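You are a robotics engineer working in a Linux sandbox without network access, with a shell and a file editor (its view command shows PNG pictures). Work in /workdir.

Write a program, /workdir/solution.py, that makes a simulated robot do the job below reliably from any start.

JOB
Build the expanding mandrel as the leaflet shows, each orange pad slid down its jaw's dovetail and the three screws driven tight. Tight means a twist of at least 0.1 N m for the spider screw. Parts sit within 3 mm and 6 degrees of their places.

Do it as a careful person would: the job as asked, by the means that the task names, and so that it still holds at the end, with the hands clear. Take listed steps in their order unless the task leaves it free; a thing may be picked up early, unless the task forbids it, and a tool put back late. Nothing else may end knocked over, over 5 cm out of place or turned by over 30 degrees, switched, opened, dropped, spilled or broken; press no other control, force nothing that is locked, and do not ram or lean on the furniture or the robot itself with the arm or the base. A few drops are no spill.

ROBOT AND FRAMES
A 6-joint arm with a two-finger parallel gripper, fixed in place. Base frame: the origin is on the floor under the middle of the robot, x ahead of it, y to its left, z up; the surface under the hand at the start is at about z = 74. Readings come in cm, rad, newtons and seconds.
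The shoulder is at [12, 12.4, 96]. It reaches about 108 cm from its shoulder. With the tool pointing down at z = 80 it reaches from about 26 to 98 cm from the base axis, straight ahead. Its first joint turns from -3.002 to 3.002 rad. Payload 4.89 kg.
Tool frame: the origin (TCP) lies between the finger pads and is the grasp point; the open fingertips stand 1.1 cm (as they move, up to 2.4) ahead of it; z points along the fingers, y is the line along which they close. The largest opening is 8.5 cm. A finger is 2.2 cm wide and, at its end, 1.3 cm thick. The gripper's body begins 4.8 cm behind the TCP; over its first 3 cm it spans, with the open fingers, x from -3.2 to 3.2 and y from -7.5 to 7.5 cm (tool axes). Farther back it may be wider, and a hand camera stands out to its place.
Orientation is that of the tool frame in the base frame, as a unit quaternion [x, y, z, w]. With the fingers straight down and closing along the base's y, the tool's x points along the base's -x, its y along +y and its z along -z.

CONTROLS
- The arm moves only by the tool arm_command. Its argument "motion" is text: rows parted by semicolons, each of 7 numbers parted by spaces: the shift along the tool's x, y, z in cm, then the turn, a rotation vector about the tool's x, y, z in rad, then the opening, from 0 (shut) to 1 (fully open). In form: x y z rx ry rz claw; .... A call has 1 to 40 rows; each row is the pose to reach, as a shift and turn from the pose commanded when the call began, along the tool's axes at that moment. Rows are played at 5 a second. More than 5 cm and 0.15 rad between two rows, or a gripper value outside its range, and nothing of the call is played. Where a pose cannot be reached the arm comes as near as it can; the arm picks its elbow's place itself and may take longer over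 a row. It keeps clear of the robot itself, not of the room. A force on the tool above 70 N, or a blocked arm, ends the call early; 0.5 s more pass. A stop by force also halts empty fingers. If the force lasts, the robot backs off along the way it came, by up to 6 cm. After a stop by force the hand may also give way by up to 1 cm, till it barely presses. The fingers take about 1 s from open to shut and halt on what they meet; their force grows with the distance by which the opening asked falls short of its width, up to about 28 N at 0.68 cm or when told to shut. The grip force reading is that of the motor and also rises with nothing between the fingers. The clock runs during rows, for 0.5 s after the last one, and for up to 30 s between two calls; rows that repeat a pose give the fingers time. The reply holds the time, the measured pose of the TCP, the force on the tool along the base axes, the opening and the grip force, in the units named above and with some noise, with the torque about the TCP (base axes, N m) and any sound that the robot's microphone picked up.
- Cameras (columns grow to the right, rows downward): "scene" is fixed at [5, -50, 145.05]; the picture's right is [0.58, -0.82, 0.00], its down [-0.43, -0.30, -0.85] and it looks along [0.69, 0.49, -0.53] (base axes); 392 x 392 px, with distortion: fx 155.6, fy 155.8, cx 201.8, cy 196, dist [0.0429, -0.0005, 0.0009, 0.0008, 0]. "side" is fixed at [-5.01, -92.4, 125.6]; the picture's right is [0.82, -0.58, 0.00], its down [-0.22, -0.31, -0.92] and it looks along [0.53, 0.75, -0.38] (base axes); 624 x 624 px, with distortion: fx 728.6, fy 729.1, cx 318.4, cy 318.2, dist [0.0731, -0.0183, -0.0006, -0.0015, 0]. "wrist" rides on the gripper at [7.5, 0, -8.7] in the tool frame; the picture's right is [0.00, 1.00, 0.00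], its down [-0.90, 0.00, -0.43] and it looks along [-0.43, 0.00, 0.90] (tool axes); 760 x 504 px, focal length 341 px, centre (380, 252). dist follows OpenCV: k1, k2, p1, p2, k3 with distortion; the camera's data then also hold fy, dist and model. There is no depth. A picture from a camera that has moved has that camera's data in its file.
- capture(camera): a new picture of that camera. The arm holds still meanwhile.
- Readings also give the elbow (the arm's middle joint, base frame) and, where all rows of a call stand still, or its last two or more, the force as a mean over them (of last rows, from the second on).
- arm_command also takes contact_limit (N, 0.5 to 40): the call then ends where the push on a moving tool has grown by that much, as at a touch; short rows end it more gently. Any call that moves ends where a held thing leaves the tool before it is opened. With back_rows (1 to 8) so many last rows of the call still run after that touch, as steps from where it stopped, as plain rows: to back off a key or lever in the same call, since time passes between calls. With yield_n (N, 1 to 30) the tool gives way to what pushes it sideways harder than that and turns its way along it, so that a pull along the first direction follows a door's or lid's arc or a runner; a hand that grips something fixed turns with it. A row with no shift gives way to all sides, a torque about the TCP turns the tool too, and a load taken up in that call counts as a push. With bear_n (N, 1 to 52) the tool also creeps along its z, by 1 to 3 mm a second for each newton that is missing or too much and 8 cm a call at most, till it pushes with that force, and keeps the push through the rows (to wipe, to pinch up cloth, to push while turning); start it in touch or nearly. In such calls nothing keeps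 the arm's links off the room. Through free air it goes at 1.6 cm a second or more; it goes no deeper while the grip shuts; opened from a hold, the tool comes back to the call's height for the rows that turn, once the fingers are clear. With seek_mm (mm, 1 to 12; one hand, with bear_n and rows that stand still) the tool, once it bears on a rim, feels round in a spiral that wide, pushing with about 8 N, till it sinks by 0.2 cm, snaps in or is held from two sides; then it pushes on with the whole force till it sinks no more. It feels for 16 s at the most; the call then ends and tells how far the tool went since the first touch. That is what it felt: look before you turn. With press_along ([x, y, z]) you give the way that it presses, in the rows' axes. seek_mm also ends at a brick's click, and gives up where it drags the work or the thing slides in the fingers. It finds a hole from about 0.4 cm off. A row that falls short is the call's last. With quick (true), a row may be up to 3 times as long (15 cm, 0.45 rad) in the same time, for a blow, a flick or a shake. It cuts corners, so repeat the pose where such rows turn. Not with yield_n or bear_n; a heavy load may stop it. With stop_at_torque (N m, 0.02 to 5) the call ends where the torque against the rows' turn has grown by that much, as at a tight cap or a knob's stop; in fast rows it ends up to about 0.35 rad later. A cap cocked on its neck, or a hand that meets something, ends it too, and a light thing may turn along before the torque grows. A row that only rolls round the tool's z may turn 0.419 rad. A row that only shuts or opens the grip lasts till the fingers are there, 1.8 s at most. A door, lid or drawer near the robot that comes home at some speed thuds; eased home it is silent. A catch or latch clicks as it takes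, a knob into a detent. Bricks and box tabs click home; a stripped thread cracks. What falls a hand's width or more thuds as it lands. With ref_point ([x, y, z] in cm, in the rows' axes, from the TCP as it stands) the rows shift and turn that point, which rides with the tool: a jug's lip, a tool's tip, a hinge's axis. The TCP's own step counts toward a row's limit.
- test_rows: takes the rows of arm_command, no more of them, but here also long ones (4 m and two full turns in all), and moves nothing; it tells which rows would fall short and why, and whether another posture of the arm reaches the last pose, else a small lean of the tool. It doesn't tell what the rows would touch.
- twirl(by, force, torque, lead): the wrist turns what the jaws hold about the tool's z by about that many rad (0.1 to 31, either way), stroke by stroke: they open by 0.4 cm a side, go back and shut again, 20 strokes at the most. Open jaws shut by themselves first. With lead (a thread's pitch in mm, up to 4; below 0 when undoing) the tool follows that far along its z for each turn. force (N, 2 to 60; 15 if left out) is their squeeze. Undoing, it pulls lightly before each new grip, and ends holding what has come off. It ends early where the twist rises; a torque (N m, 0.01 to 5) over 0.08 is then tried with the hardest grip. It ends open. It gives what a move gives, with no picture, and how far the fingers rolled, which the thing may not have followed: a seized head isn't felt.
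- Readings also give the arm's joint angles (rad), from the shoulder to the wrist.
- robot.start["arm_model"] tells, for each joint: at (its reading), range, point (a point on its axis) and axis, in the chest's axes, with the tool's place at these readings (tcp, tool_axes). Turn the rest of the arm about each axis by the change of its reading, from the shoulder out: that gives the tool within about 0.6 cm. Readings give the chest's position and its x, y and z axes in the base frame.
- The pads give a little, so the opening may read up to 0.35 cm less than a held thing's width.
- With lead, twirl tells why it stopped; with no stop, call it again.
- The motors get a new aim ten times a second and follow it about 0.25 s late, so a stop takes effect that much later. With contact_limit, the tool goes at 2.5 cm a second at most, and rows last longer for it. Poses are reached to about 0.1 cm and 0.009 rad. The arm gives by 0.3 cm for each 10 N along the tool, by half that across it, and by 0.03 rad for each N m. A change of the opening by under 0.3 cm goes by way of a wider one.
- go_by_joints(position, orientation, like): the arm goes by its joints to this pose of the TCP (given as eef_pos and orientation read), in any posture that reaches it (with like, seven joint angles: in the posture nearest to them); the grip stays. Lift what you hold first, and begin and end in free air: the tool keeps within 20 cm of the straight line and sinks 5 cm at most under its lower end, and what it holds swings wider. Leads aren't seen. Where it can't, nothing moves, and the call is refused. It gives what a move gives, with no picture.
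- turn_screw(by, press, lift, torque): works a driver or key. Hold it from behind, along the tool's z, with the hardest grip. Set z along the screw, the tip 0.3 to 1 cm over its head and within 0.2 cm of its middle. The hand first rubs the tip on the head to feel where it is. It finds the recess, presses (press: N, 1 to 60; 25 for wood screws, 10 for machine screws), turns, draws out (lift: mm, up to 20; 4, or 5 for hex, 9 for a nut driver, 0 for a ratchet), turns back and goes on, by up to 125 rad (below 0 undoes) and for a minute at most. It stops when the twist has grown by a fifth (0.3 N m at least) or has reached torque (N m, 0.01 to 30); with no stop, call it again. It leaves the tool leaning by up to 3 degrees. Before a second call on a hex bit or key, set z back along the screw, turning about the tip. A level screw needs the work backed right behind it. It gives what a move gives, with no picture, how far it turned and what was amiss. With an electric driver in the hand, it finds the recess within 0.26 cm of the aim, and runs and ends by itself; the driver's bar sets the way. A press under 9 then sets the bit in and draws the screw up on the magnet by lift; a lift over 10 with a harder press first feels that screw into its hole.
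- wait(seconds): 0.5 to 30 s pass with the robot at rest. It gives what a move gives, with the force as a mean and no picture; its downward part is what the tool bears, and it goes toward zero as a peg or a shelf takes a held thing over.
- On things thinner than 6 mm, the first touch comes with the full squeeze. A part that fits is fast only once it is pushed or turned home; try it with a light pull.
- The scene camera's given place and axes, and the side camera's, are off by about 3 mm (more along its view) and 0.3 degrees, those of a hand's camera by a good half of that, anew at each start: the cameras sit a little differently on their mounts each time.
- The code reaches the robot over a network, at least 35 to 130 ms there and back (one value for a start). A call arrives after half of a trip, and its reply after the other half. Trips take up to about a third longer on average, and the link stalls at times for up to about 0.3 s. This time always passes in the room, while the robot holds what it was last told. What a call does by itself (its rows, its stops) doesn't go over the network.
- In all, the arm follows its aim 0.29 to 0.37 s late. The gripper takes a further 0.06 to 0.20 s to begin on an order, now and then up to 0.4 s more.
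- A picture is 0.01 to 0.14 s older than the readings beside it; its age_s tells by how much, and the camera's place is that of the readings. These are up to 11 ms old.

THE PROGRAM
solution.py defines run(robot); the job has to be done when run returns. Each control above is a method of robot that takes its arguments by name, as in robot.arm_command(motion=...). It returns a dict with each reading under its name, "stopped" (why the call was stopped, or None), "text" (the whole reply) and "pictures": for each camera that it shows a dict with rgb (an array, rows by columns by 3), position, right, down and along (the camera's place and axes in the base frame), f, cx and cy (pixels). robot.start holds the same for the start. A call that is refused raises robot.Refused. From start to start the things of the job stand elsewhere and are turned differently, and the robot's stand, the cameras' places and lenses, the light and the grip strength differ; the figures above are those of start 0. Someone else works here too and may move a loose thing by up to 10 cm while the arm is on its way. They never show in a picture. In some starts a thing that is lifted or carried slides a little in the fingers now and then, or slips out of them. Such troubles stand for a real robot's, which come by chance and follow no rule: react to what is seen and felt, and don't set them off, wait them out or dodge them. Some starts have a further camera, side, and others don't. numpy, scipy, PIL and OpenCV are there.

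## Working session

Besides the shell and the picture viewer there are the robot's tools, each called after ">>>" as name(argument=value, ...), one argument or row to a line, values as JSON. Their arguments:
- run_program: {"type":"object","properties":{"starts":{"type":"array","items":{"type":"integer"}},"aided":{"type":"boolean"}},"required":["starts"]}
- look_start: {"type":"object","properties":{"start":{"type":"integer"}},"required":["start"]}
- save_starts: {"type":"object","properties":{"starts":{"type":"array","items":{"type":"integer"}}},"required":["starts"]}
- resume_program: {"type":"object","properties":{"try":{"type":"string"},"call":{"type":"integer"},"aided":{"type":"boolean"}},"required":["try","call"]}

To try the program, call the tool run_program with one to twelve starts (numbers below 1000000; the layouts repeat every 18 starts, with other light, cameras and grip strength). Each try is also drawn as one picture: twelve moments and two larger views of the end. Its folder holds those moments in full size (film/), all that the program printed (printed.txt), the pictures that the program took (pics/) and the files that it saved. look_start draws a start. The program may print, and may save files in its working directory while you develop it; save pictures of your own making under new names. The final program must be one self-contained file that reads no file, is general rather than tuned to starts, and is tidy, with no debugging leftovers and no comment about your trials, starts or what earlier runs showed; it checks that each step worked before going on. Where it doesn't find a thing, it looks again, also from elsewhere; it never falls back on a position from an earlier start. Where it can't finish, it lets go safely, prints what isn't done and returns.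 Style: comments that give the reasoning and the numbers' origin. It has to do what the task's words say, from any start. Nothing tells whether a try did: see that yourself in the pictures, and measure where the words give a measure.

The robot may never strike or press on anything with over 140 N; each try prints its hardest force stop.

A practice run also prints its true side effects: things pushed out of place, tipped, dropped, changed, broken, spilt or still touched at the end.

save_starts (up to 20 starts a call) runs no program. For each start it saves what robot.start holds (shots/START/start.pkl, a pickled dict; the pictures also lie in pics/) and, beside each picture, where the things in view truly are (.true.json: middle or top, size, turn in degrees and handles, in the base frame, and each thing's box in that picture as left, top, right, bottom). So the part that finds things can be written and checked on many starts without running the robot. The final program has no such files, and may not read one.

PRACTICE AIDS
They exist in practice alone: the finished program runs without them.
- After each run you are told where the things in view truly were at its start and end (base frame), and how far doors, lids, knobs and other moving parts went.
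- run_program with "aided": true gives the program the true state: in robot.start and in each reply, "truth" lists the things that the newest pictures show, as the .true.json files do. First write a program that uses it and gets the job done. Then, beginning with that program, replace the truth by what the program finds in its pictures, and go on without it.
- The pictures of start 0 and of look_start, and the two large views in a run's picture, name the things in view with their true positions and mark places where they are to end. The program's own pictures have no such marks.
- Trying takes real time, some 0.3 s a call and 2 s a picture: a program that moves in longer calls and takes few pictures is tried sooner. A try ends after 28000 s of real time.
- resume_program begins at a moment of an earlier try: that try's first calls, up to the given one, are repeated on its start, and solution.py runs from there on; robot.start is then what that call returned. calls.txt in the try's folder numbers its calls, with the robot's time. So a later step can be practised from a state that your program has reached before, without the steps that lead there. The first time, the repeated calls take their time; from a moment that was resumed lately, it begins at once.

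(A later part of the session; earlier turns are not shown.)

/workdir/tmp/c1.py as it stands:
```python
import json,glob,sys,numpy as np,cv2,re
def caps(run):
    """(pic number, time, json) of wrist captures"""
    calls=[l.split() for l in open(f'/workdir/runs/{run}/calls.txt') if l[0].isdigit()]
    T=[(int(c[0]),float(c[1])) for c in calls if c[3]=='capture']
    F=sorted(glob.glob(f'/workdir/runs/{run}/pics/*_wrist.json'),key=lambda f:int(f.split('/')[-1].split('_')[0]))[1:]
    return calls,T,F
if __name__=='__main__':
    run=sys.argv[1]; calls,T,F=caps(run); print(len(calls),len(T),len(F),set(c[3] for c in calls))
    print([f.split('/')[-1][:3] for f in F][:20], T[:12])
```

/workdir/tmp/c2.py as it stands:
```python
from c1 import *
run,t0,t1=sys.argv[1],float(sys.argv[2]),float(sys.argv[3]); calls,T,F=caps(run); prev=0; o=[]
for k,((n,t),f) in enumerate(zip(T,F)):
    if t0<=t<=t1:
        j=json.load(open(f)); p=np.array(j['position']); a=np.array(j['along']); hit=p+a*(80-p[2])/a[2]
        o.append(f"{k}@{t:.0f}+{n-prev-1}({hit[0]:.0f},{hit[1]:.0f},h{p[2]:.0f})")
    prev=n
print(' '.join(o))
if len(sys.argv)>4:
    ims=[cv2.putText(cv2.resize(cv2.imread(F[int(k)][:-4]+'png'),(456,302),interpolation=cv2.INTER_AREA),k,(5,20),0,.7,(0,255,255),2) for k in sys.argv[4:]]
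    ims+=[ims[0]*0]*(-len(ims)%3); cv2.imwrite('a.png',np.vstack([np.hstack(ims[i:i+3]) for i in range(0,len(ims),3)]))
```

```bash
cd /workdir/tmp && cat > z8.py <<'E'
from c1 import *
A=[];B=[]
for s in range(1056,1068):
    run=f'043_start{s}'; calls,T,F=caps(run)
    im=cv2.imread(F[-1][:-4]+'png'); A.append(cv2.putText(cv2.resize(im,(456,302),interpolation=cv2.INTER_AREA),str(s),(5,20),0,.7,(0,255,255),2))
    f=cv2.imread(f'/workdir/runs/{run}/film.png'); B.append(cv2.putText(f[600:1000,658:1262].copy(),str(s),(5,20),0,.7,(0,255,255),2))
    # drive calls: long calls in the driver stage
    t0=T[-2][1]; L=[(float(c[1]),c[3]) for c in calls]; d=[round(b[0]-a[0],1) for a,b in zip(L,L[1:]) if b[0]>t0]
    print(s,'pics',len(T),'driver stage',round(T[-1][1]-t0),'s; 5.3-6.5 s calls:',[x for x in d if 5.3<=x<=6.5])
cv2.imwrite('a.png',np.vstack([np.hstack(A[i:i+3]) for i in range(0,12,3)]))
cv2.imwrite('b.png',np.vstack([np.hstack(B[i:i+3]) for i in range(0,12,3)]))
E
python3 z8.py; for s in 1057 1058 1061 1065 1066 1067 1063 1062 1056; do echo "== $s"; python3 c2.py 043_start$s 50 3000; done
```

```text
1056 pics 76 driver stage 118 s; 5.3-6.5 s calls: [6.0, 5.9, 5.9]
1057 pics 91 driver stage 192 s; 5.3-6.5 s calls: [5.6, 5.9, 5.5]
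1058 pics 109 driver stage 150 s; 5.3-6.5 s calls: [5.7, 5.7, 6.0]
1059 pics 81 driver stage 100 s; 5.3-6.5 s calls: [6.0, 5.6, 5.8]
1060 pics 76 driver stage 4 s; 5.3-6.5 s calls: []
1061 pics 120 driver stage 108 s; 5.3-6.5 s calls: [5.9, 6.0, 5.9]
1062 pics 83 driver stage 169 s; 5.3-6.5 s calls: [6.1, 6.1, 5.9]
1063 pics 78 driver stage 111 s; 5.3-6.5 s calls: [6.1, 5.7, 5.8]
1064 pics 79 driver stage 103 s; 5.3-6.5 s calls: [5.9, 5.8, 5.7]
1065 pics 91 driver stage 125 s; 5.3-6.5 s calls: [5.3, 5.5, 5.8, 5.6]
1066 pics 87 driver stage 114 s; 5.3-6.5 s calls: [5.6, 5.5, 5.4, 6.0]
1067 pics 78 driver stage 173 s; 5.3-6.5 s calls: [5.9, 5.9, 5.7]
== 1057
10@52+1(49,83,h95) 11@73+1(-1,92,h101) 12@76+1(-22,69,h106) 13@87+1(67,61,h106) 14@94+1(22,96,h101) 15@99+1(-34,92,h100) 16@104+1(31,78,h95) 17@113+1(31,77,h93) 18@156+15(20,68,h98) 19@159+1(15,55,h97) 20@164+1(11,54,h91) 21@201+17(24,57,h96) 22@204+1(37,55,h97) 23@208+1(34,58,h91) 24@245+19(30,67,h96) 25@247+1(46,67,h98) 26@251+1(41,68,h91) 27@292+20(24,76,h96) 28@296+1(54,73,h97) 29@300+1(53,68,h91) 30@337+18(14,75,h100) 31@343+1(50,88,h88) 32@347+1(59,70,h97) 33@352+1(57,67,h91) 34@398+22(8,66,h96) 35@404+1(49,89,h88) 36@411+1(52,104,h97) 37@454+14(36,73,h98) 38@459+1(40,72,h106) 39@511+21(14,58,h100) 40@513+1(6,60,h97) 41@517+1(8,63,h90) 42@560+21(7,66,h100) 43@562+1(1,60,h97) 44@566+1(4,62,h90) 45@615+22(13,77,h100) 46@618+1(-4,65,h97) 47@622+1(-1,62,h90) 48@666+20(25,77,h100) 49@670+1(-10,60,h97) 50@674+1(-13,57,h90) 51@695+7(13,75,h100) 52@699+1(8,66,h97) 53@702+1(14,58,h100) 54@705+1(7,66,h100) 55@708+1(12,77,h100) 56@712+1(24,77,h100) 57@722+1(4,63,h98) 58@726+1(5,60,h98) 59@735+2(2,59,h98) 60@767+1(-15,69,h97) 61@779+2(-16,73,h90) 62@824+21(25,56,h100) 63@827+1(4,60,h97) 64@831+1(1,61,h90) 65@869+16(31,67,h100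) 66@873+1(-17,65,h97) 67@877+1(-20,66,h90) 68@922+18(13,56,h100) 69@925+1(-2,77,h97) 70@928+1(-1,81,h90) 71@967+16(16,66,h101) 72@971+1(-24,85,h99) 73@974+1(-21,84,h90) 74@1014+18(15,69,h107) 75@1018+1(19,60,h97) 76@1021+1(24,63,h97) 77@1025+1(24,69,h97) 78@1028+1(18,73,h97) 79@1037+2(14,70,h97) 80@1040+1(14,63,h97) 81@1044+1(31,71,h96) 82@1048+1(29,70,h94) 83@1082+16(29,72,h104) 84@1085+1(14,78,h96) 85@1090+1(14,76,h91) 86@1124+17(12,75,h104) 87@1127+1(29,57,h96) 88@1130+1(30,54,h91) 89@1165+18(17,64,h104) 90@1357+89(40,97,h114)
== 1058
9@53+1(50,90,h103) 10@57+1(60,87,h95) 11@80+1(-4,89,h106) 12@85+1(25,98,h100) 13@90+1(75,66,h101) 14@98+1(-19,68,h106) 15@105+1(48,93,h92) 16@110+1(9,58,h106) 17@117+1(57,56,h106) 18@128+1(48,94,h101) 19@130+1(48,96,h108) 20@135+1(1,106,h101) 21@140+1(18,58,h96) 22@144+1(17,55,h90) 23@186+17(29,72,h98) 24@189+1(17,79,h97) 25@193+1(17,77,h94) 26@224+14(25,70,h100) 27@228+1(44,76,h97) 28@236+1(43,78,h95) 29@287+28(40,70,h96) 30@289+1(48,71,h97) 31@296+1(46,71,h91) 32@336+21(32,66,h100) 33@339+1(54,69,h97) 34@345+1(55,66,h91) 35@385+21(27,66,h100) 36@388+1(49,93,h88) 37@395+1(62,61,h97) 38@402+1(59,60,h91) 39@434+16(27,74,h100) 40@438+1(49,93,h88) 41@490+14(49,94,h88) 42@492+1(49,95,h97) 43@495+1(49,94,h88) 44@511+1(48,92,h86) 45@539+11(57,60,h97) 46@550+2(57,61,h91) 47@594+22(35,79,h96) 48@596+1(16,68,h97) 49@602+1(14,64,h90) 50@605+1(12,71,h97) 51@612+1(13,68,h90) 52@655+22(18,70,h100) 53@657+1(6,62,h97) 54@668+2(7,65,h90) 55@706+16(28,79,h100) 56@709+1(4,70,h97) 57@717+1(2,67,h90) 58@760+21(22,64,h100) 59@763+1(-4,65,h97) 60@767+1(-2,62,h90) 61@808+19(31,61,h100) 62@812+1(-8,73,h97) 63@819+1(-6,71,h90) 64@863+17(38,67,h100) 65@874+3(-12,67,h97) 66@885+2(-14,69,h90) 67@920+16(35,80,h100) 68@923+1(13,86,h96) 69@926+1(11,83,h90) 70@971+21(32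,72,h101) 71@975+1(-11,94,h95) 72@980+1(-12,92,h89) 73@1018+19(34,71,h107) 74@1022+1(30,64,h97) 75@1025+1(35,67,h97) 76@1029+1(35,73,h97) 77@1040+3(29,76,h97) 78@1044+1(24,73,h97) 79@1047+1(24,67,h97) 80@1052+1(59,82,h92) 81@1054+1(59,82,h95) 82@1055+1(58,82,h92) 83@1069+1(59,84,h88) 84@1105+18(31,73,h104) 85@1109+1(-5,83,h95) 86@1113+1(-2,83,h91) 87@1141+14(19,75,h104) 88@1146+1(18,71,h94) 89@1150+1(19,71,h98) 90@1159+2(18,71,h94) 91@1174+1(17,71,h95) 92@1178+1(17,72,h99) 93@1182+1(18,72,h95) 94@1215+1(18,70,h95) 95@1246+11(9,74,h95) 96@1251+1(10,75,h98) 97@1255+1(10,74,h94) 98@1268+1(10,74,h94) 99@1272+1(10,74,h98) 100@1281+2(10,74,h94) 101@1293+1(9,71,h91) 102@1326+13(34,62,h104) 103@1328+1(54,64,h108) 104@1332+1(51,61,h114) 105@1340+2(49,67,h108) 106@1362+1(49,63,h95) 107@1410+19(51,100,h114) 108@1560+62(51,100,h114)
== 1061
9@52+1(100,13,h103) 10@56+1(103,3,h95) 11@77+1(60,51,h106) 12@84+1(88,37,h106) 13@92+1(98,-22,h101) 14@101+1(33,49,h106) 15@105+1(51,23,h106) 16@109+1(75,25,h95) 17@116+1(73,23,h90) 18@159+18(72,15,h98) 19@162+1(67,3,h97) 20@167+1(73,-1,h97) 21@171+1(72,-4,h91) 22@198+13(69,9,h100) 23@201+1(88,11,h94) 24@207+1(84,11,h90) 25@241+16(81,16,h96) 26@244+1(89,4,h97) 27@247+1(86,3,h91) 28@277+12(73,11,h100) 29@280+1(81,-10,h97) 30@283+1(83,-12,h91) 31@365+45(82,-5,h97) 32@368+1(79,-6,h91) 33@404+18(66,13,h100) 34@408+1(92,-19,h97) 35@412+1(90,-21,h91) 36@446+15(67,17,h100) 37@448+1(67,2,h97) 38@454+1(66,5,h91) 39@480+11(70,-3,h97) 40@486+1(70,0,h91) 41@521+15(73,24,h97) 42@524+1(69,29,h97) 43@529+1(67,25,h90) 44@574+17(66,22,h100) 45@576+1(56,25,h97) 46@581+1(53,23,h90) 47@624+20(61,14,h100) 48@626+1(57,33,h97) 49@629+1(58,29,h90) 50@671+18(71,4,h100) 51@675+1(47,27,h97) 52@679+1(45,29,h90) 53@718+17(76,22,h100) 54@722+1(40,33,h97) 55@726+1(36,34,h90) 56@781+19(75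,5,h100) 57@793+3(36,41,h97) 58@800+1(36,39,h90) 59@873+38(76,15,h100) 60@885+3(71,38,h97) 61@888+1(74,37,h91) 62@926+16(69,17,h101) 63@930+1(56,55,h98) 64@933+1(56,51,h90) 65@948+6(61,14,h100) 66@953+1(71,4,h100) 67@955+1(76,22,h100) 68@960+1(74,5,h100) 69@962+1(76,15,h100) 70@972+2(69,17,h101) 71@979+1(72,14,h101) 72@984+1(75,12,h101) 73@989+1(73,10,h101) 74@1026+2(61,14,h100) 75@1030+1(71,4,h100) 76@1033+1(75,22,h100) 77@1038+1(74,5,h100) 78@1040+1(76,15,h100) 79@1050+2(69,17,h101) 80@1058+1(69,19,h101) 81@1068+2(69,16,h101) 82@1073+1(72,16,h101) 83@1108+1(61,14,h100) 84@1112+1(71,4,h100) 85@1115+1(75,22,h100) 86@1120+1(74,5,h100) 87@1122+1(76,15,h100) 88@1132+2(69,17,h101) 89@1139+1(73,14,h101) 90@1144+1(76,12,h101) 91@1149+1(74,10,h101) 92@1186+2(61,14,h100) 93@1190+1(71,4,h100) 94@1193+1(75,22,h100) 95@1198+1(74,5,h100) 96@1200+1(76,15,h100) 97@1210+2(69,17,h101) 98@1217+1(61,40,h106) 99@1220+1(37,55,h106) 100@1224+1(56,55,h99) 101@1226+1(58,51,h90) 102@1260+14(66,16,h107) 103@1284+11(72,9,h107) 104@1288+1(64,7,h97) 105@1291+1(73,5,h97) 106@1300+2(76,12,h97) 107@1311+2(75,18,h97) 108@1314+1(69,19,h97) 109@1318+1(64,15,h97) 110@1323+1(81,13,h96) 111@1341+1(80,14,h95) 112@1375+16(82,12,h104) 113@1378+1(59,12,h95) 114@1381+1(57,11,h92) 115@1409+12(70,9,h104) 116@1412+1(91,-9,h95) 117@1415+1(88,-9,h91) 118@1446+14(73,22,h104) 119@1554+43(107,20,h115)
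== 1065
10@50+1(94,18,h95) 11@72+1(53,65,h106) 12@75+1(57,66,h95) 13@79+1(55,68,h90) 14@119+15(61,27,h98) 15@122+1(72,26,h97) 16@126+1(74,27,h101) 17@129+1(71,27,h91) 18@170+21(56,28,h100) 19@172+1(58,16,h97) 20@178+1(56,17,h91) 21@214+18(58,32,h100) 22@217+1(63,11,h97) 23@220+1(62,13,h91) 24@270+28(59,24,h100) 25@273+1(71,13,h97) 26@278+1(69,12,h91) 27@342+38(64,26,h100) 28@347+1(83,13,h97) 29@350+1(85,11,h91) 30@406+29(62,33,h100) 31@411+1(87,1,h97) 32@421+2(90,2,h91) 33@472+26(71,31,h97) 34@474+1(62,41,h97) 35@479+1(48,32,h97) 36@483+1(45,30,h90) 37@521+17(51,29,h100) 38@523+1(55,42,h97) 39@528+1(49,40,h97) 40@531+1(52,37,h90) 41@576+19(56,37,h100) 42@578+1(42,40,h97) 43@582+1(39,39,h90) 44@637+24(66,37,h100) 45@640+1(47,52,h97) 46@644+1(43,52,h90) 47@680+17(72,32,h100) 48@683+1(62,41,h97) 49@689+1(61,40,h94) 50@719+12(45,45,h97) 51@724+1(43,44,h91) 52@776+24(69,20,h100) 53@779+1(57,41,h97) 54@784+1(55,44,h90) 55@812+12(45,43,h97) 56@822+2(48,44,h90) 57@868+18(57,17,h100) 58@871+1(59,52,h97) 59@880+2(58,53,h101) 60@883+1(62,52,h91) 61@933+24(58,30,h101) 62@936+1(33,57,h99) 63@939+1(36,55,h90) 64@955+7(33,57,h99) 65@957+1(32,60,h106) 66@960+1(45,93,h101) 67@963+1(60,57,h106) 68@966+1(29,63,h99) 69@969+1(29,59,h90) 70@1007+18(66,28,h107) 71@1028+11(60,34,h107) 72@1032+1(56,24,h97) 73@1035+1(62,23,h97) 74@1038+1(67,27,h97) 75@1041+1(65,34,h97) 76@1050+2(59,34,h97) 77@1054+1(55,30,h97) 78@1056+1(51,26,h95) 79@1065+1(49,26,h92) 80@1100+17(60,25,h104) 81@1102+1(74,22,h96) 82@1105+1(71,21,h91) 83@1138+18(71,29,h104) 84@1142+1(88,32,h92) 85@1152+1(88,32,h92) 86@1179+2(91,27,h95) 87@1215+14(67,51,h96) 88@1218+1(68,48,h91) 89@1252+18(57,40,h104) 90@1377+55(93,30,h120)
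== 1066
9@54+1(89,19,h103) 10@58+1(93,9,h95) 11@84+1(33,41,h106) 12@89+1(51,28,h95) 13@93+1(49,31,h90) 14@140+19(61,17,h98) 15@143+1(76,17,h97) 16@153+1(76,19,h92) 17@186+17(61,23,h100) 18@189+1(69,2,h97) 19@194+1(72,3,h101) 20@199+1(70,7,h91) 21@232+16(68,11,h96) 22@235+1(75,1,h97) 23@243+1(76,6,h91) 24@278+17(57,8,h96) 25@282+1(82,-2,h97) 26@286+1(84,-1,h101) 27@290+1(80,2,h91) 28@330+20(70,21,h96) 29@334+1(81,-11,h97) 30@337+1(76,-12,h91) 31@394+32(52,27,h97) 32@400+1(88,-2,h97) 33@405+1(88,-6,h91) 34@446+17(51,16,h100) 35@448+1(61,5,h97) 36@462+3(40,23,h97) 37@468+1(42,20,h90) 38@509+19(52,27,h100) 39@511+1(62,43,h97) 40@518+1(66,43,h91) 41@567+20(64,10,h100) 42@579+3(29,34,h97) 43@591+2(32,37,h90) 44@632+18(57,7,h100) 45@637+1(56,51,h97) 46@647+2(59,52,h90) 47@687+17(63,30,h100) 48@690+1(32,45,h97) 49@697+1(29,42,h90) 50@744+22(51,19,h100) 51@747+1(62,7,h97) 52@755+1(62,3,h90) 53@782+11(72,1,h97) 54@795+1(72,-2,h90) 55@842+22(72,22,h100) 56@846+1(52,40,h96) 57@852+1(49,39,h91) 58@895+19(64,19,h101) 59@899+1(46,54,h99) 60@904+1(43,56,h91) 61@939+15(65,18,h107) 62@942+1(56,15,h97) 63@946+1(62,13,h97) 64@950+1(66,17,h97) 65@962+3(64,23,h97) 66@966+1(59,24,h97) 67@969+1(54,20,h97) 68@972+1(54,8,h95) 69@977+1(51,7,h91) 70@1009+15(58,17,h104) 71@1012+1(48,21,h96) 72@1020+1(46,21,h91) 73@1055+17(56,15,h97) 74@1058+1(62,13,h97) 75@1062+1(66,17,h97) 76@1074+3(64,23,h97) 77@1078+1(59,25,h97) 78@1080+1(54,20,h97) 79@1092+1(62,22,h104) 80@1096+1(56,22,h104) 81@1106+2(55,28,h104) 82@1128+1(55,28,h104) 83@1131+1(44,19,h95) 84@1134+1(46,17,h91) 85@1163+13(64,21,h104) 86@1277+45(92,21,h120)
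== 1067
9@53+1(93,23,h95) 10@72+1(68,61,h106) 11@77+1(30,62,h106) 12@88+1(88,-3,h106) 13@99+1(71,16,h95) 14@110+1(71,19,h90) 15@151+15(62,33,h98) 16@154+1(74,31,h97) 17@162+1(72,31,h91) 18@218+31(64,31,h100) 19@221+1(64,14,h97) 20@228+1(66,12,h91) 21@260+16(59,29,h100) 22@263+1(85,16,h98) 23@271+1(86,14,h91) 24@302+13(56,33,h100) 25@308+1(95,19,h97) 26@313+1(94,17,h99) 27@355+17(57,37,h100) 28@360+1(81,-3,h97) 29@366+1(80,-0,h91) 30@403+18(62,38,h100) 31@409+1(93,5,h97) 32@415+1(97,8,h91) 33@457+20(71,36,h96) 34@460+1(62,21,h97) 35@467+1(48,36,h97) 36@479+1(47,34,h90) 37@520+17(56,42,h100) 38@522+1(47,43,h97) 39@528+1(44,41,h90) 40@567+18(64,45,h100) 41@571+1(32,49,h97) 42@577+1(30,48,h90) 43@616+17(51,34,h100) 44@619+1(55,70,h97) 45@623+1(57,68,h90) 46@671+19(65,26,h100) 47@684+3(25,63,h97) 48@696+2(25,66,h90) 49@740+20(57,22,h100) 50@742+1(60,20,h97) 51@750+1(59,23,h90) 52@779+13(71,14,h97) 53@790+1(68,14,h90) 54@829+18(72,37,h100) 55@832+1(57,55,h97) 56@835+1(54,55,h90) 57@870+14(64,33,h101) 58@874+1(41,75,h99) 59@877+1(37,75,h90) 60@911+15(65,32,h107) 61@914+1(56,29,h97) 62@918+1(62,28,h97) 63@921+1(67,32,h97) 64@931+2(65,38,h97) 65@935+1(59,40,h97) 66@938+1(55,35,h97) 67@940+1(59,45,h95) 68@958+1(58,47,h92) 69@989+14(58,36,h104) 70@991+1(55,45,h96) 71@1002+2(54,46,h100) 72@1009+1(57,44,h91) 73@1039+15(53,33,h104) 74@1042+1(36,53,h96) 75@1047+1(38,50,h91) 76@1082+17(67,37,h104) 77@1256+82(97,40,h115)
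== 1063
9@52+1(89,19,h103) 10@56+1(93,8,h95) 11@76+1(33,44,h106) 12@81+1(48,29,h95) 13@86+1(47,32,h90) 14@130+18(61,17,h98) 15@132+1(74,15,h97) 16@140+1(74,19,h92) 17@184+24(68,11,h97) 18@186+1(58,4,h97) 19@190+1(54,6,h91) 20@248+35(57,8,h96) 21@251+1(70,2,h98) 22@255+1(73,3,h101) 23@259+1(69,6,h91) 24@304+24(71,21,h97) 25@309+1(81,24,h97) 26@316+1(80,1,h97) 27@324+1(78,-1,h91) 28@357+16(56,18,h100) 29@361+1(94,-8,h97) 30@367+1(91,-7,h91) 31@420+30(57,22,h100) 32@423+1(83,22,h98) 33@432+1(81,23,h95) 34@464+12(77,3,h97) 35@470+1(75,4,h91) 36@518+26(62,23,h100) 37@520+1(47,16,h97) 38@526+1(45,20,h90) 39@574+24(52,27,h100) 40@576+1(63,41,h97) 41@581+1(67,40,h90) 42@630+21(64,10,h100) 43@633+1(37,28,h97) 44@644+2(40,28,h91) 45@678+15(63,30,h100) 46@681+1(40,43,h97) 47@684+1(39,39,h90) 48@726+20(51,19,h100) 49@730+1(41,54,h97) 50@735+1(39,51,h90) 51@770+13(55,11,h100) 52@774+1(25,45,h97) 53@780+1(25,43,h90) 54@819+18(72,22,h100) 55@822+1(53,42,h97) 56@828+1(49,41,h90) 57@865+15(64,19,h101) 58@869+1(57,61,h99) 59@875+1(53,61,h90) 60@912+18(65,17,h107) 61@915+1(56,14,h97) 62@917+1(63,13,h97) 63@921+1(66,17,h97) 64@932+2(65,23,h97) 65@935+1(59,24,h97) 66@938+1(54,20,h97) 67@940+1(60,29,h95) 68@960+1(59,31,h92) 69@992+17(58,21,h104) 70@995+1(87,24,h92) 71@1006+2(86,24,h99) 72@1012+1(85,21,h92) 73@1047+19(71,20,h104) 74@1050+1(76,-4,h95) 75@1057+1(74,-6,h91) 76@1083+13(59,17,h104) 77@1195+48(92,21,h120)
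== 1062
11@51+1(52,-19,h109) 12@60+1(69,-39,h103) 13@67+1(59,-36,h103) 14@87+1(47,17,h106) 15@92+1(46,-2,h95) 16@98+1(47,1,h91) 17@142+19(47,-17,h98) 18@145+1(37,-7,h97) 19@152+1(41,-8,h91) 20@191+21(40,-21,h96) 21@193+1(39,-28,h98) 22@198+1(41,-29,h101) 23@202+1(39,-27,h91) 24@206+1(64,-6,h97) 25@212+1(62,-5,h91) 26@238+12(49,-11,h100) 27@242+1(49,-44,h97) 28@245+1(49,-41,h91) 29@295+30(45,-13,h100) 30@298+1(40,-34,h97) 31@302+1(37,-33,h91) 32@329+12(49,-20,h100) 33@334+1(59,-40,h94) 34@338+1(51,-51,h97) 35@345+1(50,-50,h91) 36@378+16(58,-21,h96) 37@381+1(61,-41,h104) 38@385+1(61,-40,h96) 39@415+11(51,-47,h97) 40@420+1(50,-46,h91) 41@478+36(53,-13,h100) 42@480+1(54,-3,h97) 43@484+1(56,-0,h90) 44@517+14(52,-6,h100) 45@519+1(52,4,h97) 46@524+1(50,6,h90) 47@561+16(59,-10,h100) 48@564+1(48,10,h97) 49@568+1(44,9,h90) 50@601+14(59,-21,h100) 51@605+1(41,8,h97) 52@610+1(38,7,h90) 53@652+19(39,-21,h100) 54@656+1(56,10,h97) 55@659+1(59,12,h90) 56@702+18(49,-27,h100) 57@706+1(40,25,h97) 58@709+1(39,28,h90) 59@749+16(43,-8,h100) 60@753+1(70,3,h97) 61@756+1(68,-0,h91) 62@791+14(52,-15,h101) 63@794+1(53,25,h99) 64@797+1(50,27,h90) 65@832+17(53,-19,h108) 66@836+1(43,-15,h97) 67@838+1(46,-21,h97) 68@841+1(52,-21,h97) 69@851+2(55,-15,h97) 70@854+1(52,-10,h97) 71@858+1(46,-10,h97) 72@864+1(58,-28,h96) 73@866+1(59,-29,h95) 74@899+17(48,-21,h104) 75@901+1(45,-32,h96) 76@904+1(48,-31,h91) 77@932+14(38,-18,h104) 78@935+1(41,1,h96) 79@946+2(40,2,h100) 80@949+1(42,-1,h91) 81@980+17(50,-5,h104) 82@1150+78(56,-37,h120)
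== 1056
11@58+1(85,12,h103) 12@62+1(87,2,h95) 13@88+1(29,38,h106) 14@93+1(60,27,h96) 15@96+1(59,30,h91) 16@142+20(56,12,h98) 17@144+1(62,-4,h97) 18@149+1(62,-2,h91) 19@185+18(56,18,h100) 20@188+1(37,20,h97) 21@198+2(36,22,h101) 22@203+1(38,18,h91) 23@241+20(48,21,h96) 24@244+1(70,-1,h97) 25@249+1(73,-5,h91) 26@289+20(66,16,h96) 27@292+1(81,-7,h97) 28@296+1(79,-11,h91) 29@342+25(63,6,h97) 30@346+1(73,-16,h97) 31@349+1(70,-14,h91) 32@392+23(54,9,h100) 33@396+1(91,-13,h97) 34@400+1(88,-15,h91) 35@449+26(45,11,h96) 36@452+1(69,8,h97) 37@458+1(69,16,h98) 38@511+26(64,5,h100) 39@515+1(34,25,h97) 40@520+1(30,26,h91) 41@556+15(47,22,h100) 42@558+1(40,39,h97) 43@562+1(44,38,h90) 44@601+16(46,14,h100) 45@604+1(30,35,h97) 46@609+1(28,34,h90) 47@657+23(60,21,h100) 48@660+1(44,46,h97) 49@664+1(40,45,h90) 50@702+17(67,17,h100) 51@706+1(60,50,h97) 52@709+1(57,47,h90) 53@751+17(56,4,h100) 54@754+1(56,34,h97) 55@757+1(53,35,h91) 56@805+23(58,12,h101) 57@809+1(31,50,h99) 58@812+1(27,51,h90) 59@854+21(57,9,h107) 60@859+1(51,9,h97) 61@861+1(57,8,h97) 62@864+1(61,13,h97) 63@875+2(59,18,h97) 64@879+1(54,20,h97) 65@881+1(49,15,h97) 66@885+1(68,12,h95) 67@888+1(66,13,h94) 68@918+15(67,11,h104) 69@920+1(56,-0,h95) 70@923+1(54,0,h93) 71@953+15(55,9,h104) 72@957+1(74,3,h95) 73@961+1(74,2,h95) 74@991+12(55,25,h104) 75@1109+52(87,15,h120)
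```

View /workdir/tmp/a.png

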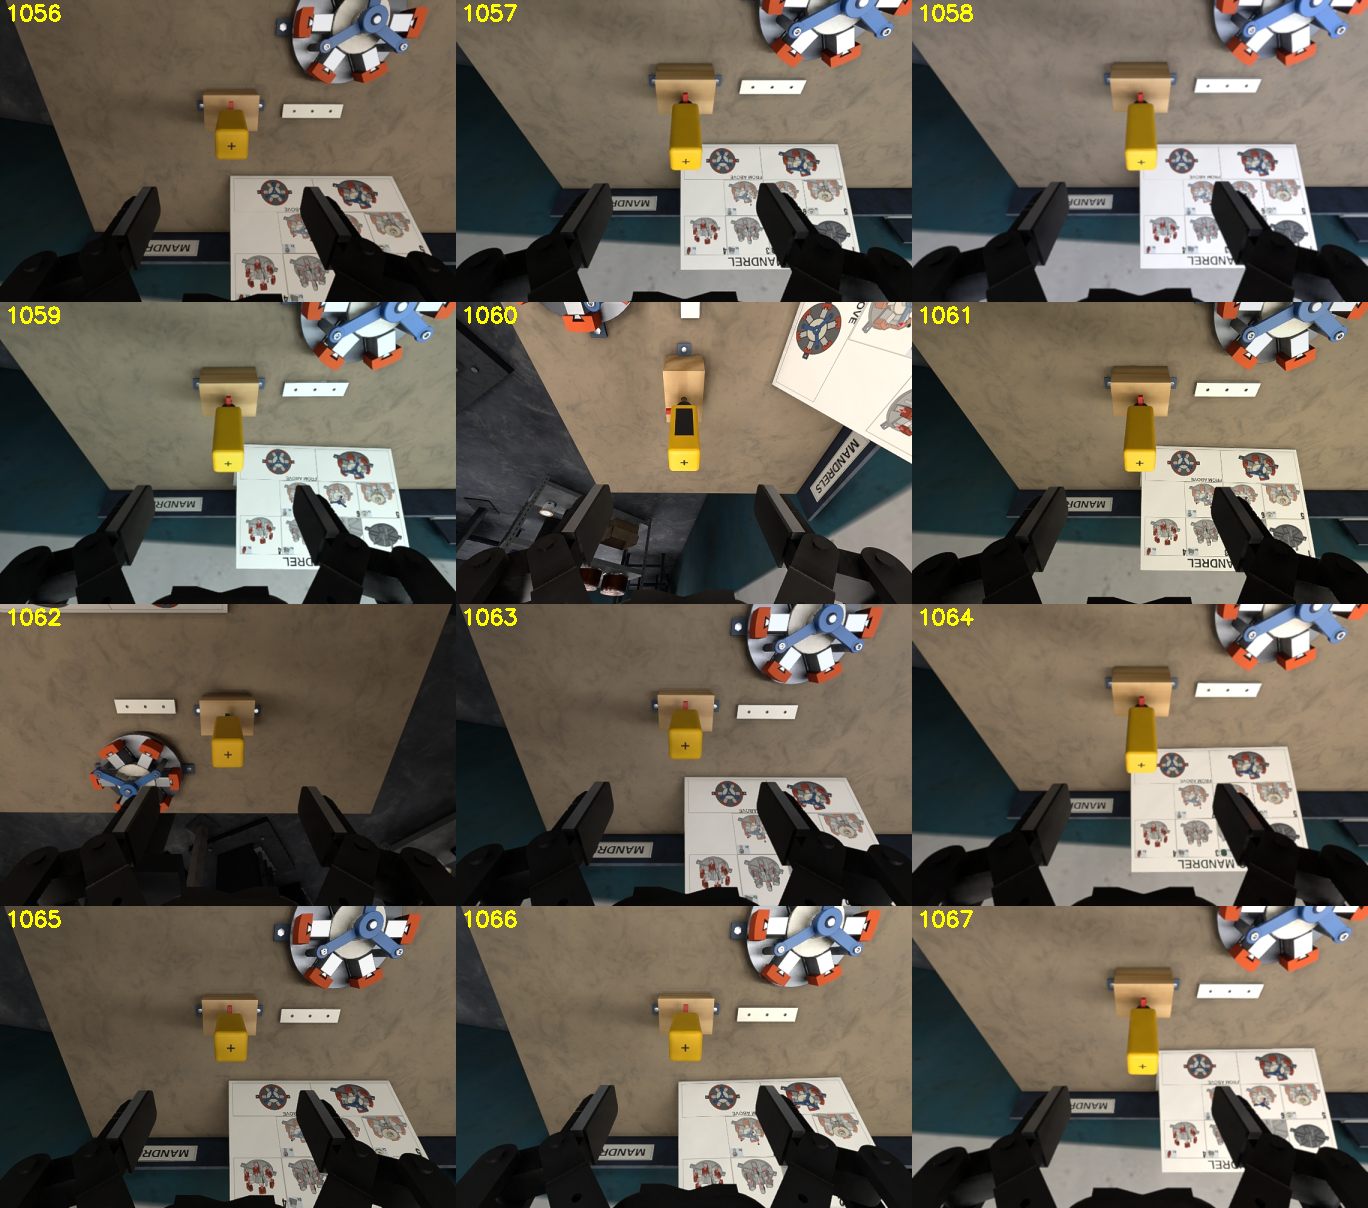

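View /workdir/tmp/b.png

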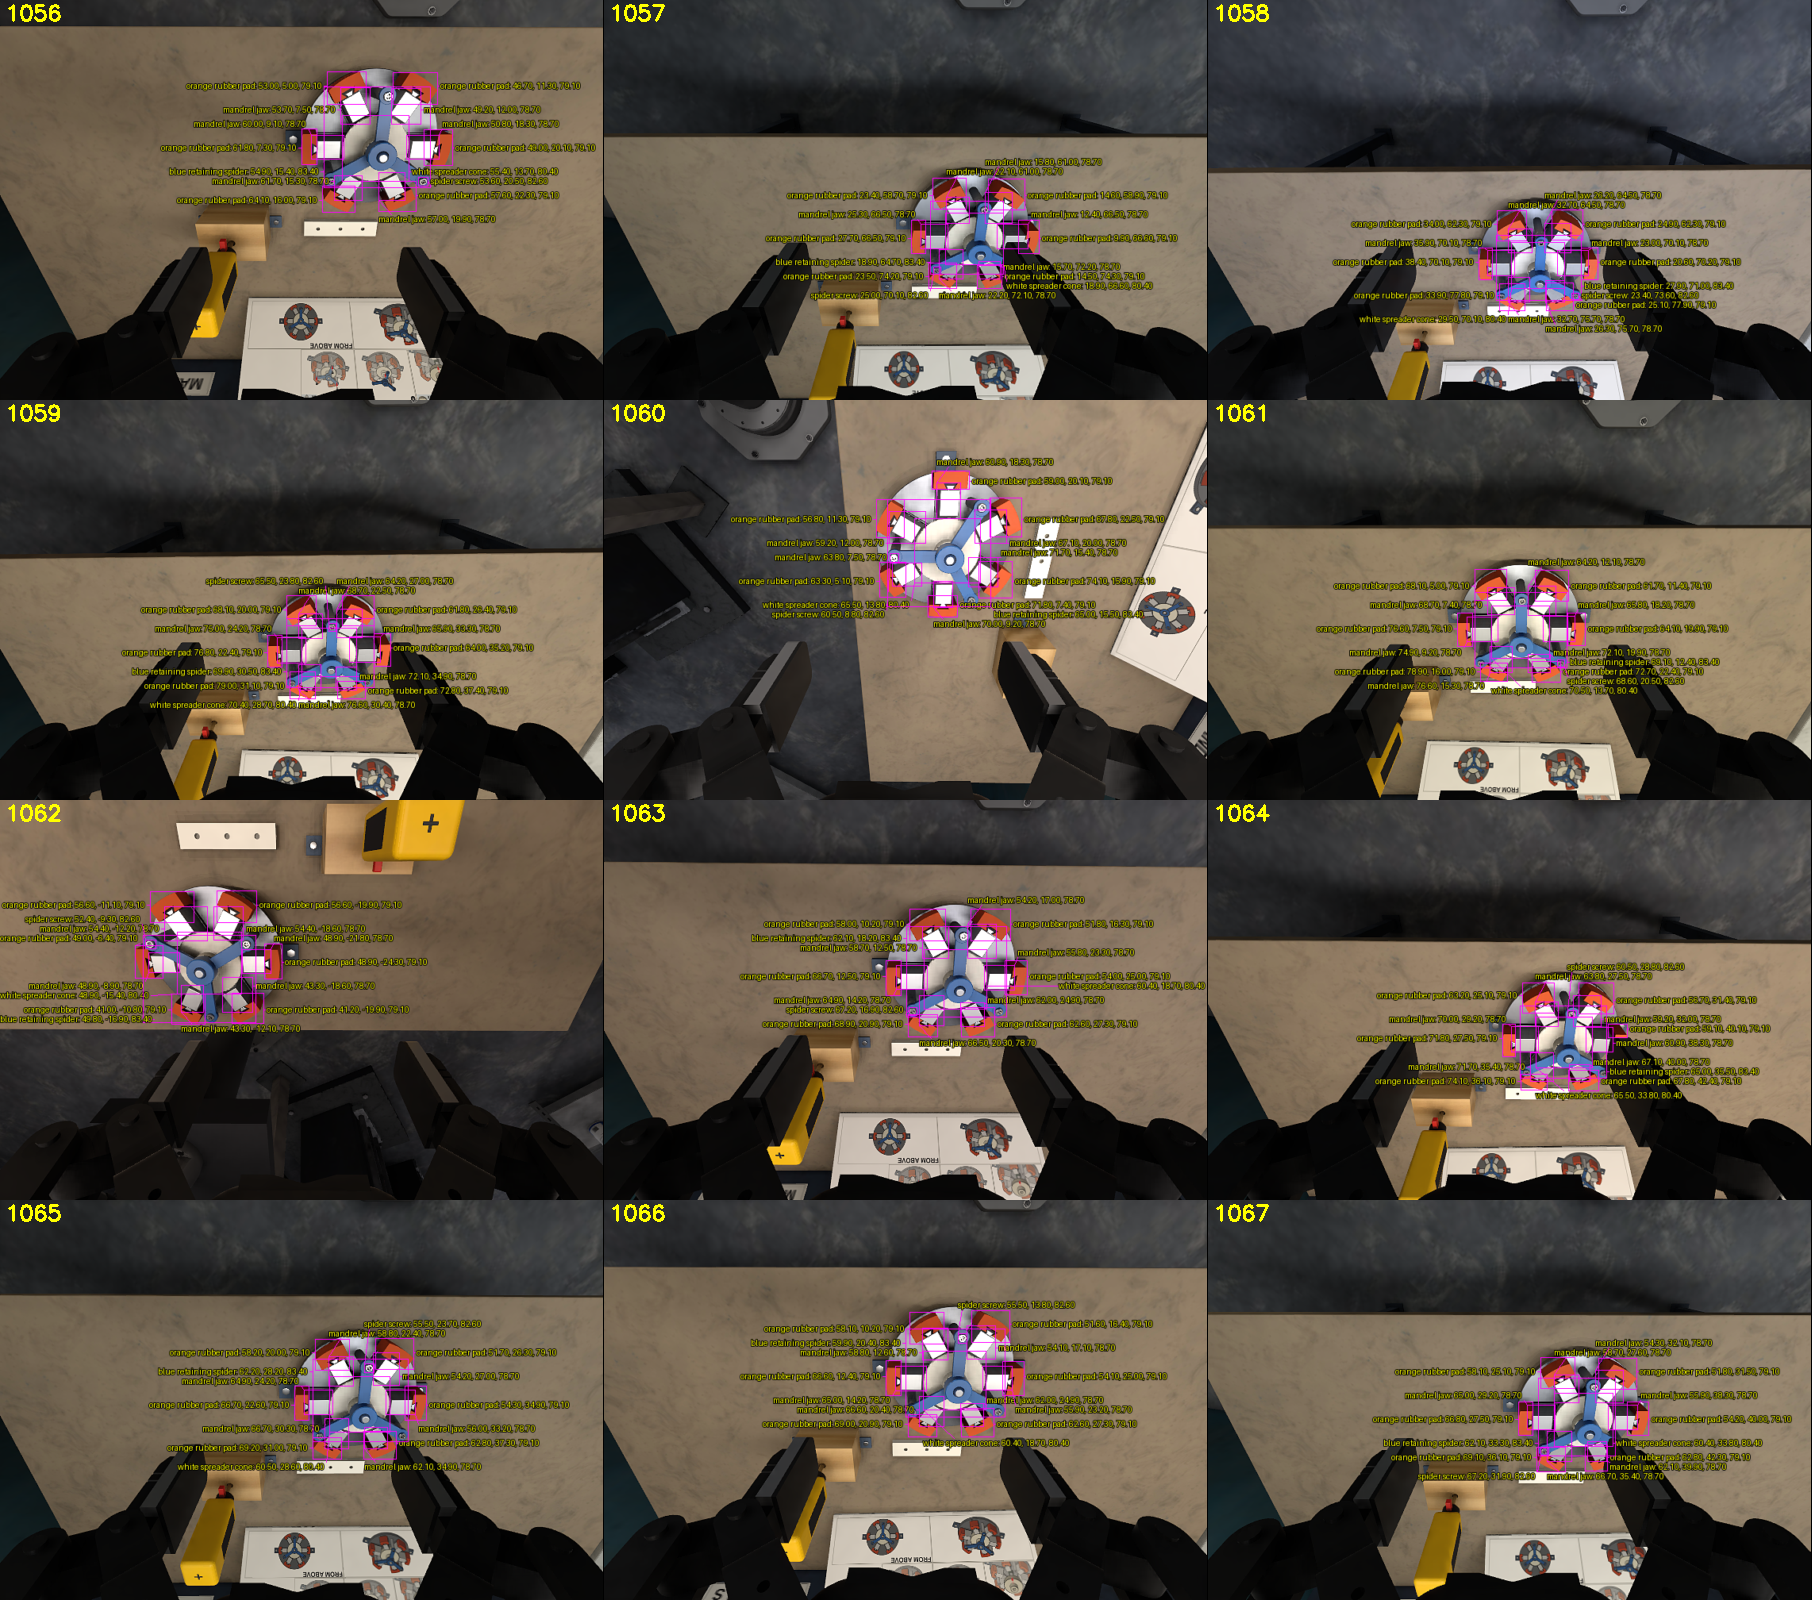

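```bash
cd /workdir/tmp && cat > z9.py <<'E'
from c1 import *
S={1057:(50,51,58,63),1061:(64,70,73,100),1065:(63,64,68,70),1066:(72,79,82,83),1058:(88,94,95,101)}
rows=[]
for s,ks in S.items():
    calls,T,F=caps(f'043_start{s}')
    rows.append(np.hstack([cv2.putText(cv2.resize(cv2.imread(F[k][:-4]+'png'),(418,277),interpolation=cv2.INTER_AREA),f'{s}:{k}',(5,20),0,.7,(0,255,255),2) for k in ks]))
cv2.imwrite('c.png',np.vstack(rows))
E
python3 z9.py; for s in 1059 1060 1064; do python3 c2.py 043_start$s 50 3000; done
```

```text
11@52+2(65,31,h118) 12@56+1(72,33,h109) 13@65+1(98,29,h103) 14@71+1(102,18,h95) 15@91+1(80,56,h106) 16@96+1(45,54,h106) 17@102+1(85,23,h95) 18@109+1(82,21,h90) 19@146+14(72,30,h98) 20@149+1(69,17,h97) 21@154+1(67,17,h91) 22@188+18(66,28,h100) 23@191+1(83,15,h97) 24@196+1(80,15,h91) 25@221+12(69,25,h100) 26@223+1(83,10,h97) 27@228+1(84,8,h91) 28@255+14(74,26,h100) 29@257+1(88,12,h97) 30@262+1(89,9,h91) 31@293+13(67,32,h100) 32@296+1(96,6,h97) 33@300+1(95,10,h91) 34@332+15(81,31,h96) 35@338+1(108,11,h88) 36@341+1(108,12,h88) 37@346+1(106,9,h82) 38@372+11(85,11,h97) 39@375+1(84,8,h91) 40@406+14(72,33,h100) 41@408+1(56,31,h97) 42@412+1(58,34,h90) 43@450+18(67,17,h100) 44@452+1(75,13,h97) 45@456+1(73,15,h90) 46@490+14(61,29,h100) 47@492+1(48,39,h97) 48@495+1(48,36,h90) 49@536+19(66,37,h100) 50@538+1(48,55,h97) 51@544+1(44,55,h90) 52@577+15(74,40,h100) 53@580+1(50,63,h97) 54@584+1(52,60,h90) 55@637+24(75,21,h100) 56@648+3(35,53,h97) 57@657+2(33,54,h90) 58@695+18(82,32,h100) 59@697+1(66,51,h97) 60@700+1(62,50,h91) 61@738+17(74,29,h101) 62@742+1(66,69,h99) 63@745+1(63,69,h90) 64@778+15(75,28,h107) 65@782+1(66,25,h97) 66@784+1(73,23,h97) 67@788+1(76,27,h97) 68@798+2(75,33,h97) 69@801+1(69,35,h97) 70@803+1(64,30,h97) 71@805+1(62,23,h95) 72@815+1(60,22,h92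) 73@843+13(70,26,h104) 74@845+1(53,43,h95) 75@848+1(50,41,h91) 76@873+12(73,37,h104) 77@875+1(77,55,h95) 78@878+1(74,54,h91) 79@902+12(82,27,h104) 80@1002+42(107,35,h114)
9@52+1(95,13,h103) 10@56+1(98,3,h95) 11@77+1(40,34,h106) 12@80+1(48,25,h95) 13@84+1(46,27,h90) 14@128+18(66,12,h98) 15@130+1(81,11,h97) 16@137+1(82,13,h91) 17@176+21(67,18,h100) 18@179+1(66,-2,h97) 19@183+1(68,-1,h101) 20@188+1(66,1,h91) 21@215+12(62,17,h100) 22@218+1(79,-3,h97) 23@221+1(78,-1,h91) 24@261+20(64,9,h100) 25@264+1(89,1,h97) 26@268+1(88,-4,h91) 27@309+22(76,17,h96) 28@313+1(84,-15,h97) 29@316+1(82,-17,h91) 30@354+20(69,10,h100) 31@359+1(102,-2,h94) 32@363+1(100,-6,h82) 33@404+18(61,13,h100) 34@406+1(54,10,h97) 35@409+1(51,9,h90) 36@441+13(56,14,h100) 37@444+1(62,29,h97) 38@447+1(64,25,h90) 39@485+19(57,22,h100) 40@488+1(68,32,h97) 41@491+1(70,29,h90) 42@525+15(69,25,h100) 43@527+1(56,35,h97) 44@530+1(54,32,h90) 45@565+15(77,17,h100) 46@569+1(40,30,h97) 47@573+1(37,31,h90) 48@609+16(63,2,h100) 49@613+1(55,43,h97) 50@616+1(56,47,h90) 51@664+17(70,5,h100) 52@668+1(67,42,h97) 53@677+2(67,44,h101) 54@680+1(70,41,h91) 55@716+14(64,16,h101) 56@719+1(42,47,h99) 57@722+1(42,44,h90) 58@762+20(64,18,h107) 59@766+1(61,9,h97) 60@770+1(67,8,h97) 61@773+1(71,12,h97) 62@785+3(70,19,h97) 63@790+1(64,20,h97) 64@793+1(60,15,h97) 65@796+1(63,3,h95) 66@801+1(62,2,h91) 67@831+15(61,13,h104) 68@833+1(52,17,h95) 69@836+1(52,15,h91) 70@862+12(64,25,h104) 71@865+1(85,-6,h95) 72@867+1(84,-9,h91) 73@894+13(73,16,h104) 74@1009+49(102,20,h115) 75@1013+1(102,-1,h114)
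11@70+1(69,67,h100) 12@75+1(38,62,h106) 13@80+1(70,50,h95) 14@84+1(67,50,h90) 15@123+15(67,33,h98) 16@125+1(64,22,h97) 17@129+1(62,24,h91) 18@164+18(61,33,h100) 19@167+1(82,29,h97) 20@173+1(79,26,h91) 21@201+14(76,37,h96) 22@203+1(81,22,h97) 23@207+1(78,22,h91) 24@246+22(64,29,h100) 25@256+2(87,20,h97) 26@273+3(93,19,h108) 27@333+23(73,26,h96) 28@338+1(104,14,h94) 29@342+1(102,14,h88) 30@380+18(62,37,h100) 31@384+1(84,12,h97) 32@388+1(81,11,h101) 33@396+2(82,14,h97) 34@412+1(83,12,h91) 35@452+20(67,38,h100) 36@454+1(53,28,h97) 37@459+1(51,50,h97) 38@464+1(49,52,h90) 39@495+13(69,45,h100) 40@498+1(41,46,h97) 41@502+1(38,44,h90) 42@536+14(56,34,h100) 43@539+1(46,57,h97) 44@543+1(49,55,h90) 45@576+16(57,42,h100) 46@578+1(56,64,h97) 47@582+1(56,60,h90) 48@620+16(61,26,h100) 49@624+1(32,55,h97) 50@628+1(36,56,h90) 51@670+20(77,37,h100) 52@673+1(55,29,h97) 53@680+1(53,29,h92) 54@708+11(50,39,h97) 55@715+1(49,42,h90) 56@748+14(74,26,h100) 57@751+1(62,47,h97) 58@755+1(59,49,h91) 59@795+18(66,31,h101) 60@799+1(56,77,h95) 61@802+1(54,77,h90) 62@835+16(70,34,h107) 63@837+1(61,29,h97) 64@840+1(68,28,h97) 65@844+1(71,32,h97) 66@854+2(70,38,h97) 67@857+1(64,40,h97) 68@860+1(59,35,h97) 69@862+1(52,46,h95) 70@865+1(50,47,h91) 71@894+16(67,37,h104) 72@896+1(75,15,h96) 73@900+1(73,17,h91) 74@928+15(76,29,h104) 75@932+1(70,68,h92) 76@935+1(68,67,h90) 77@965+14(65,27,h104) 78@1068+42(102,40,h115)
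```

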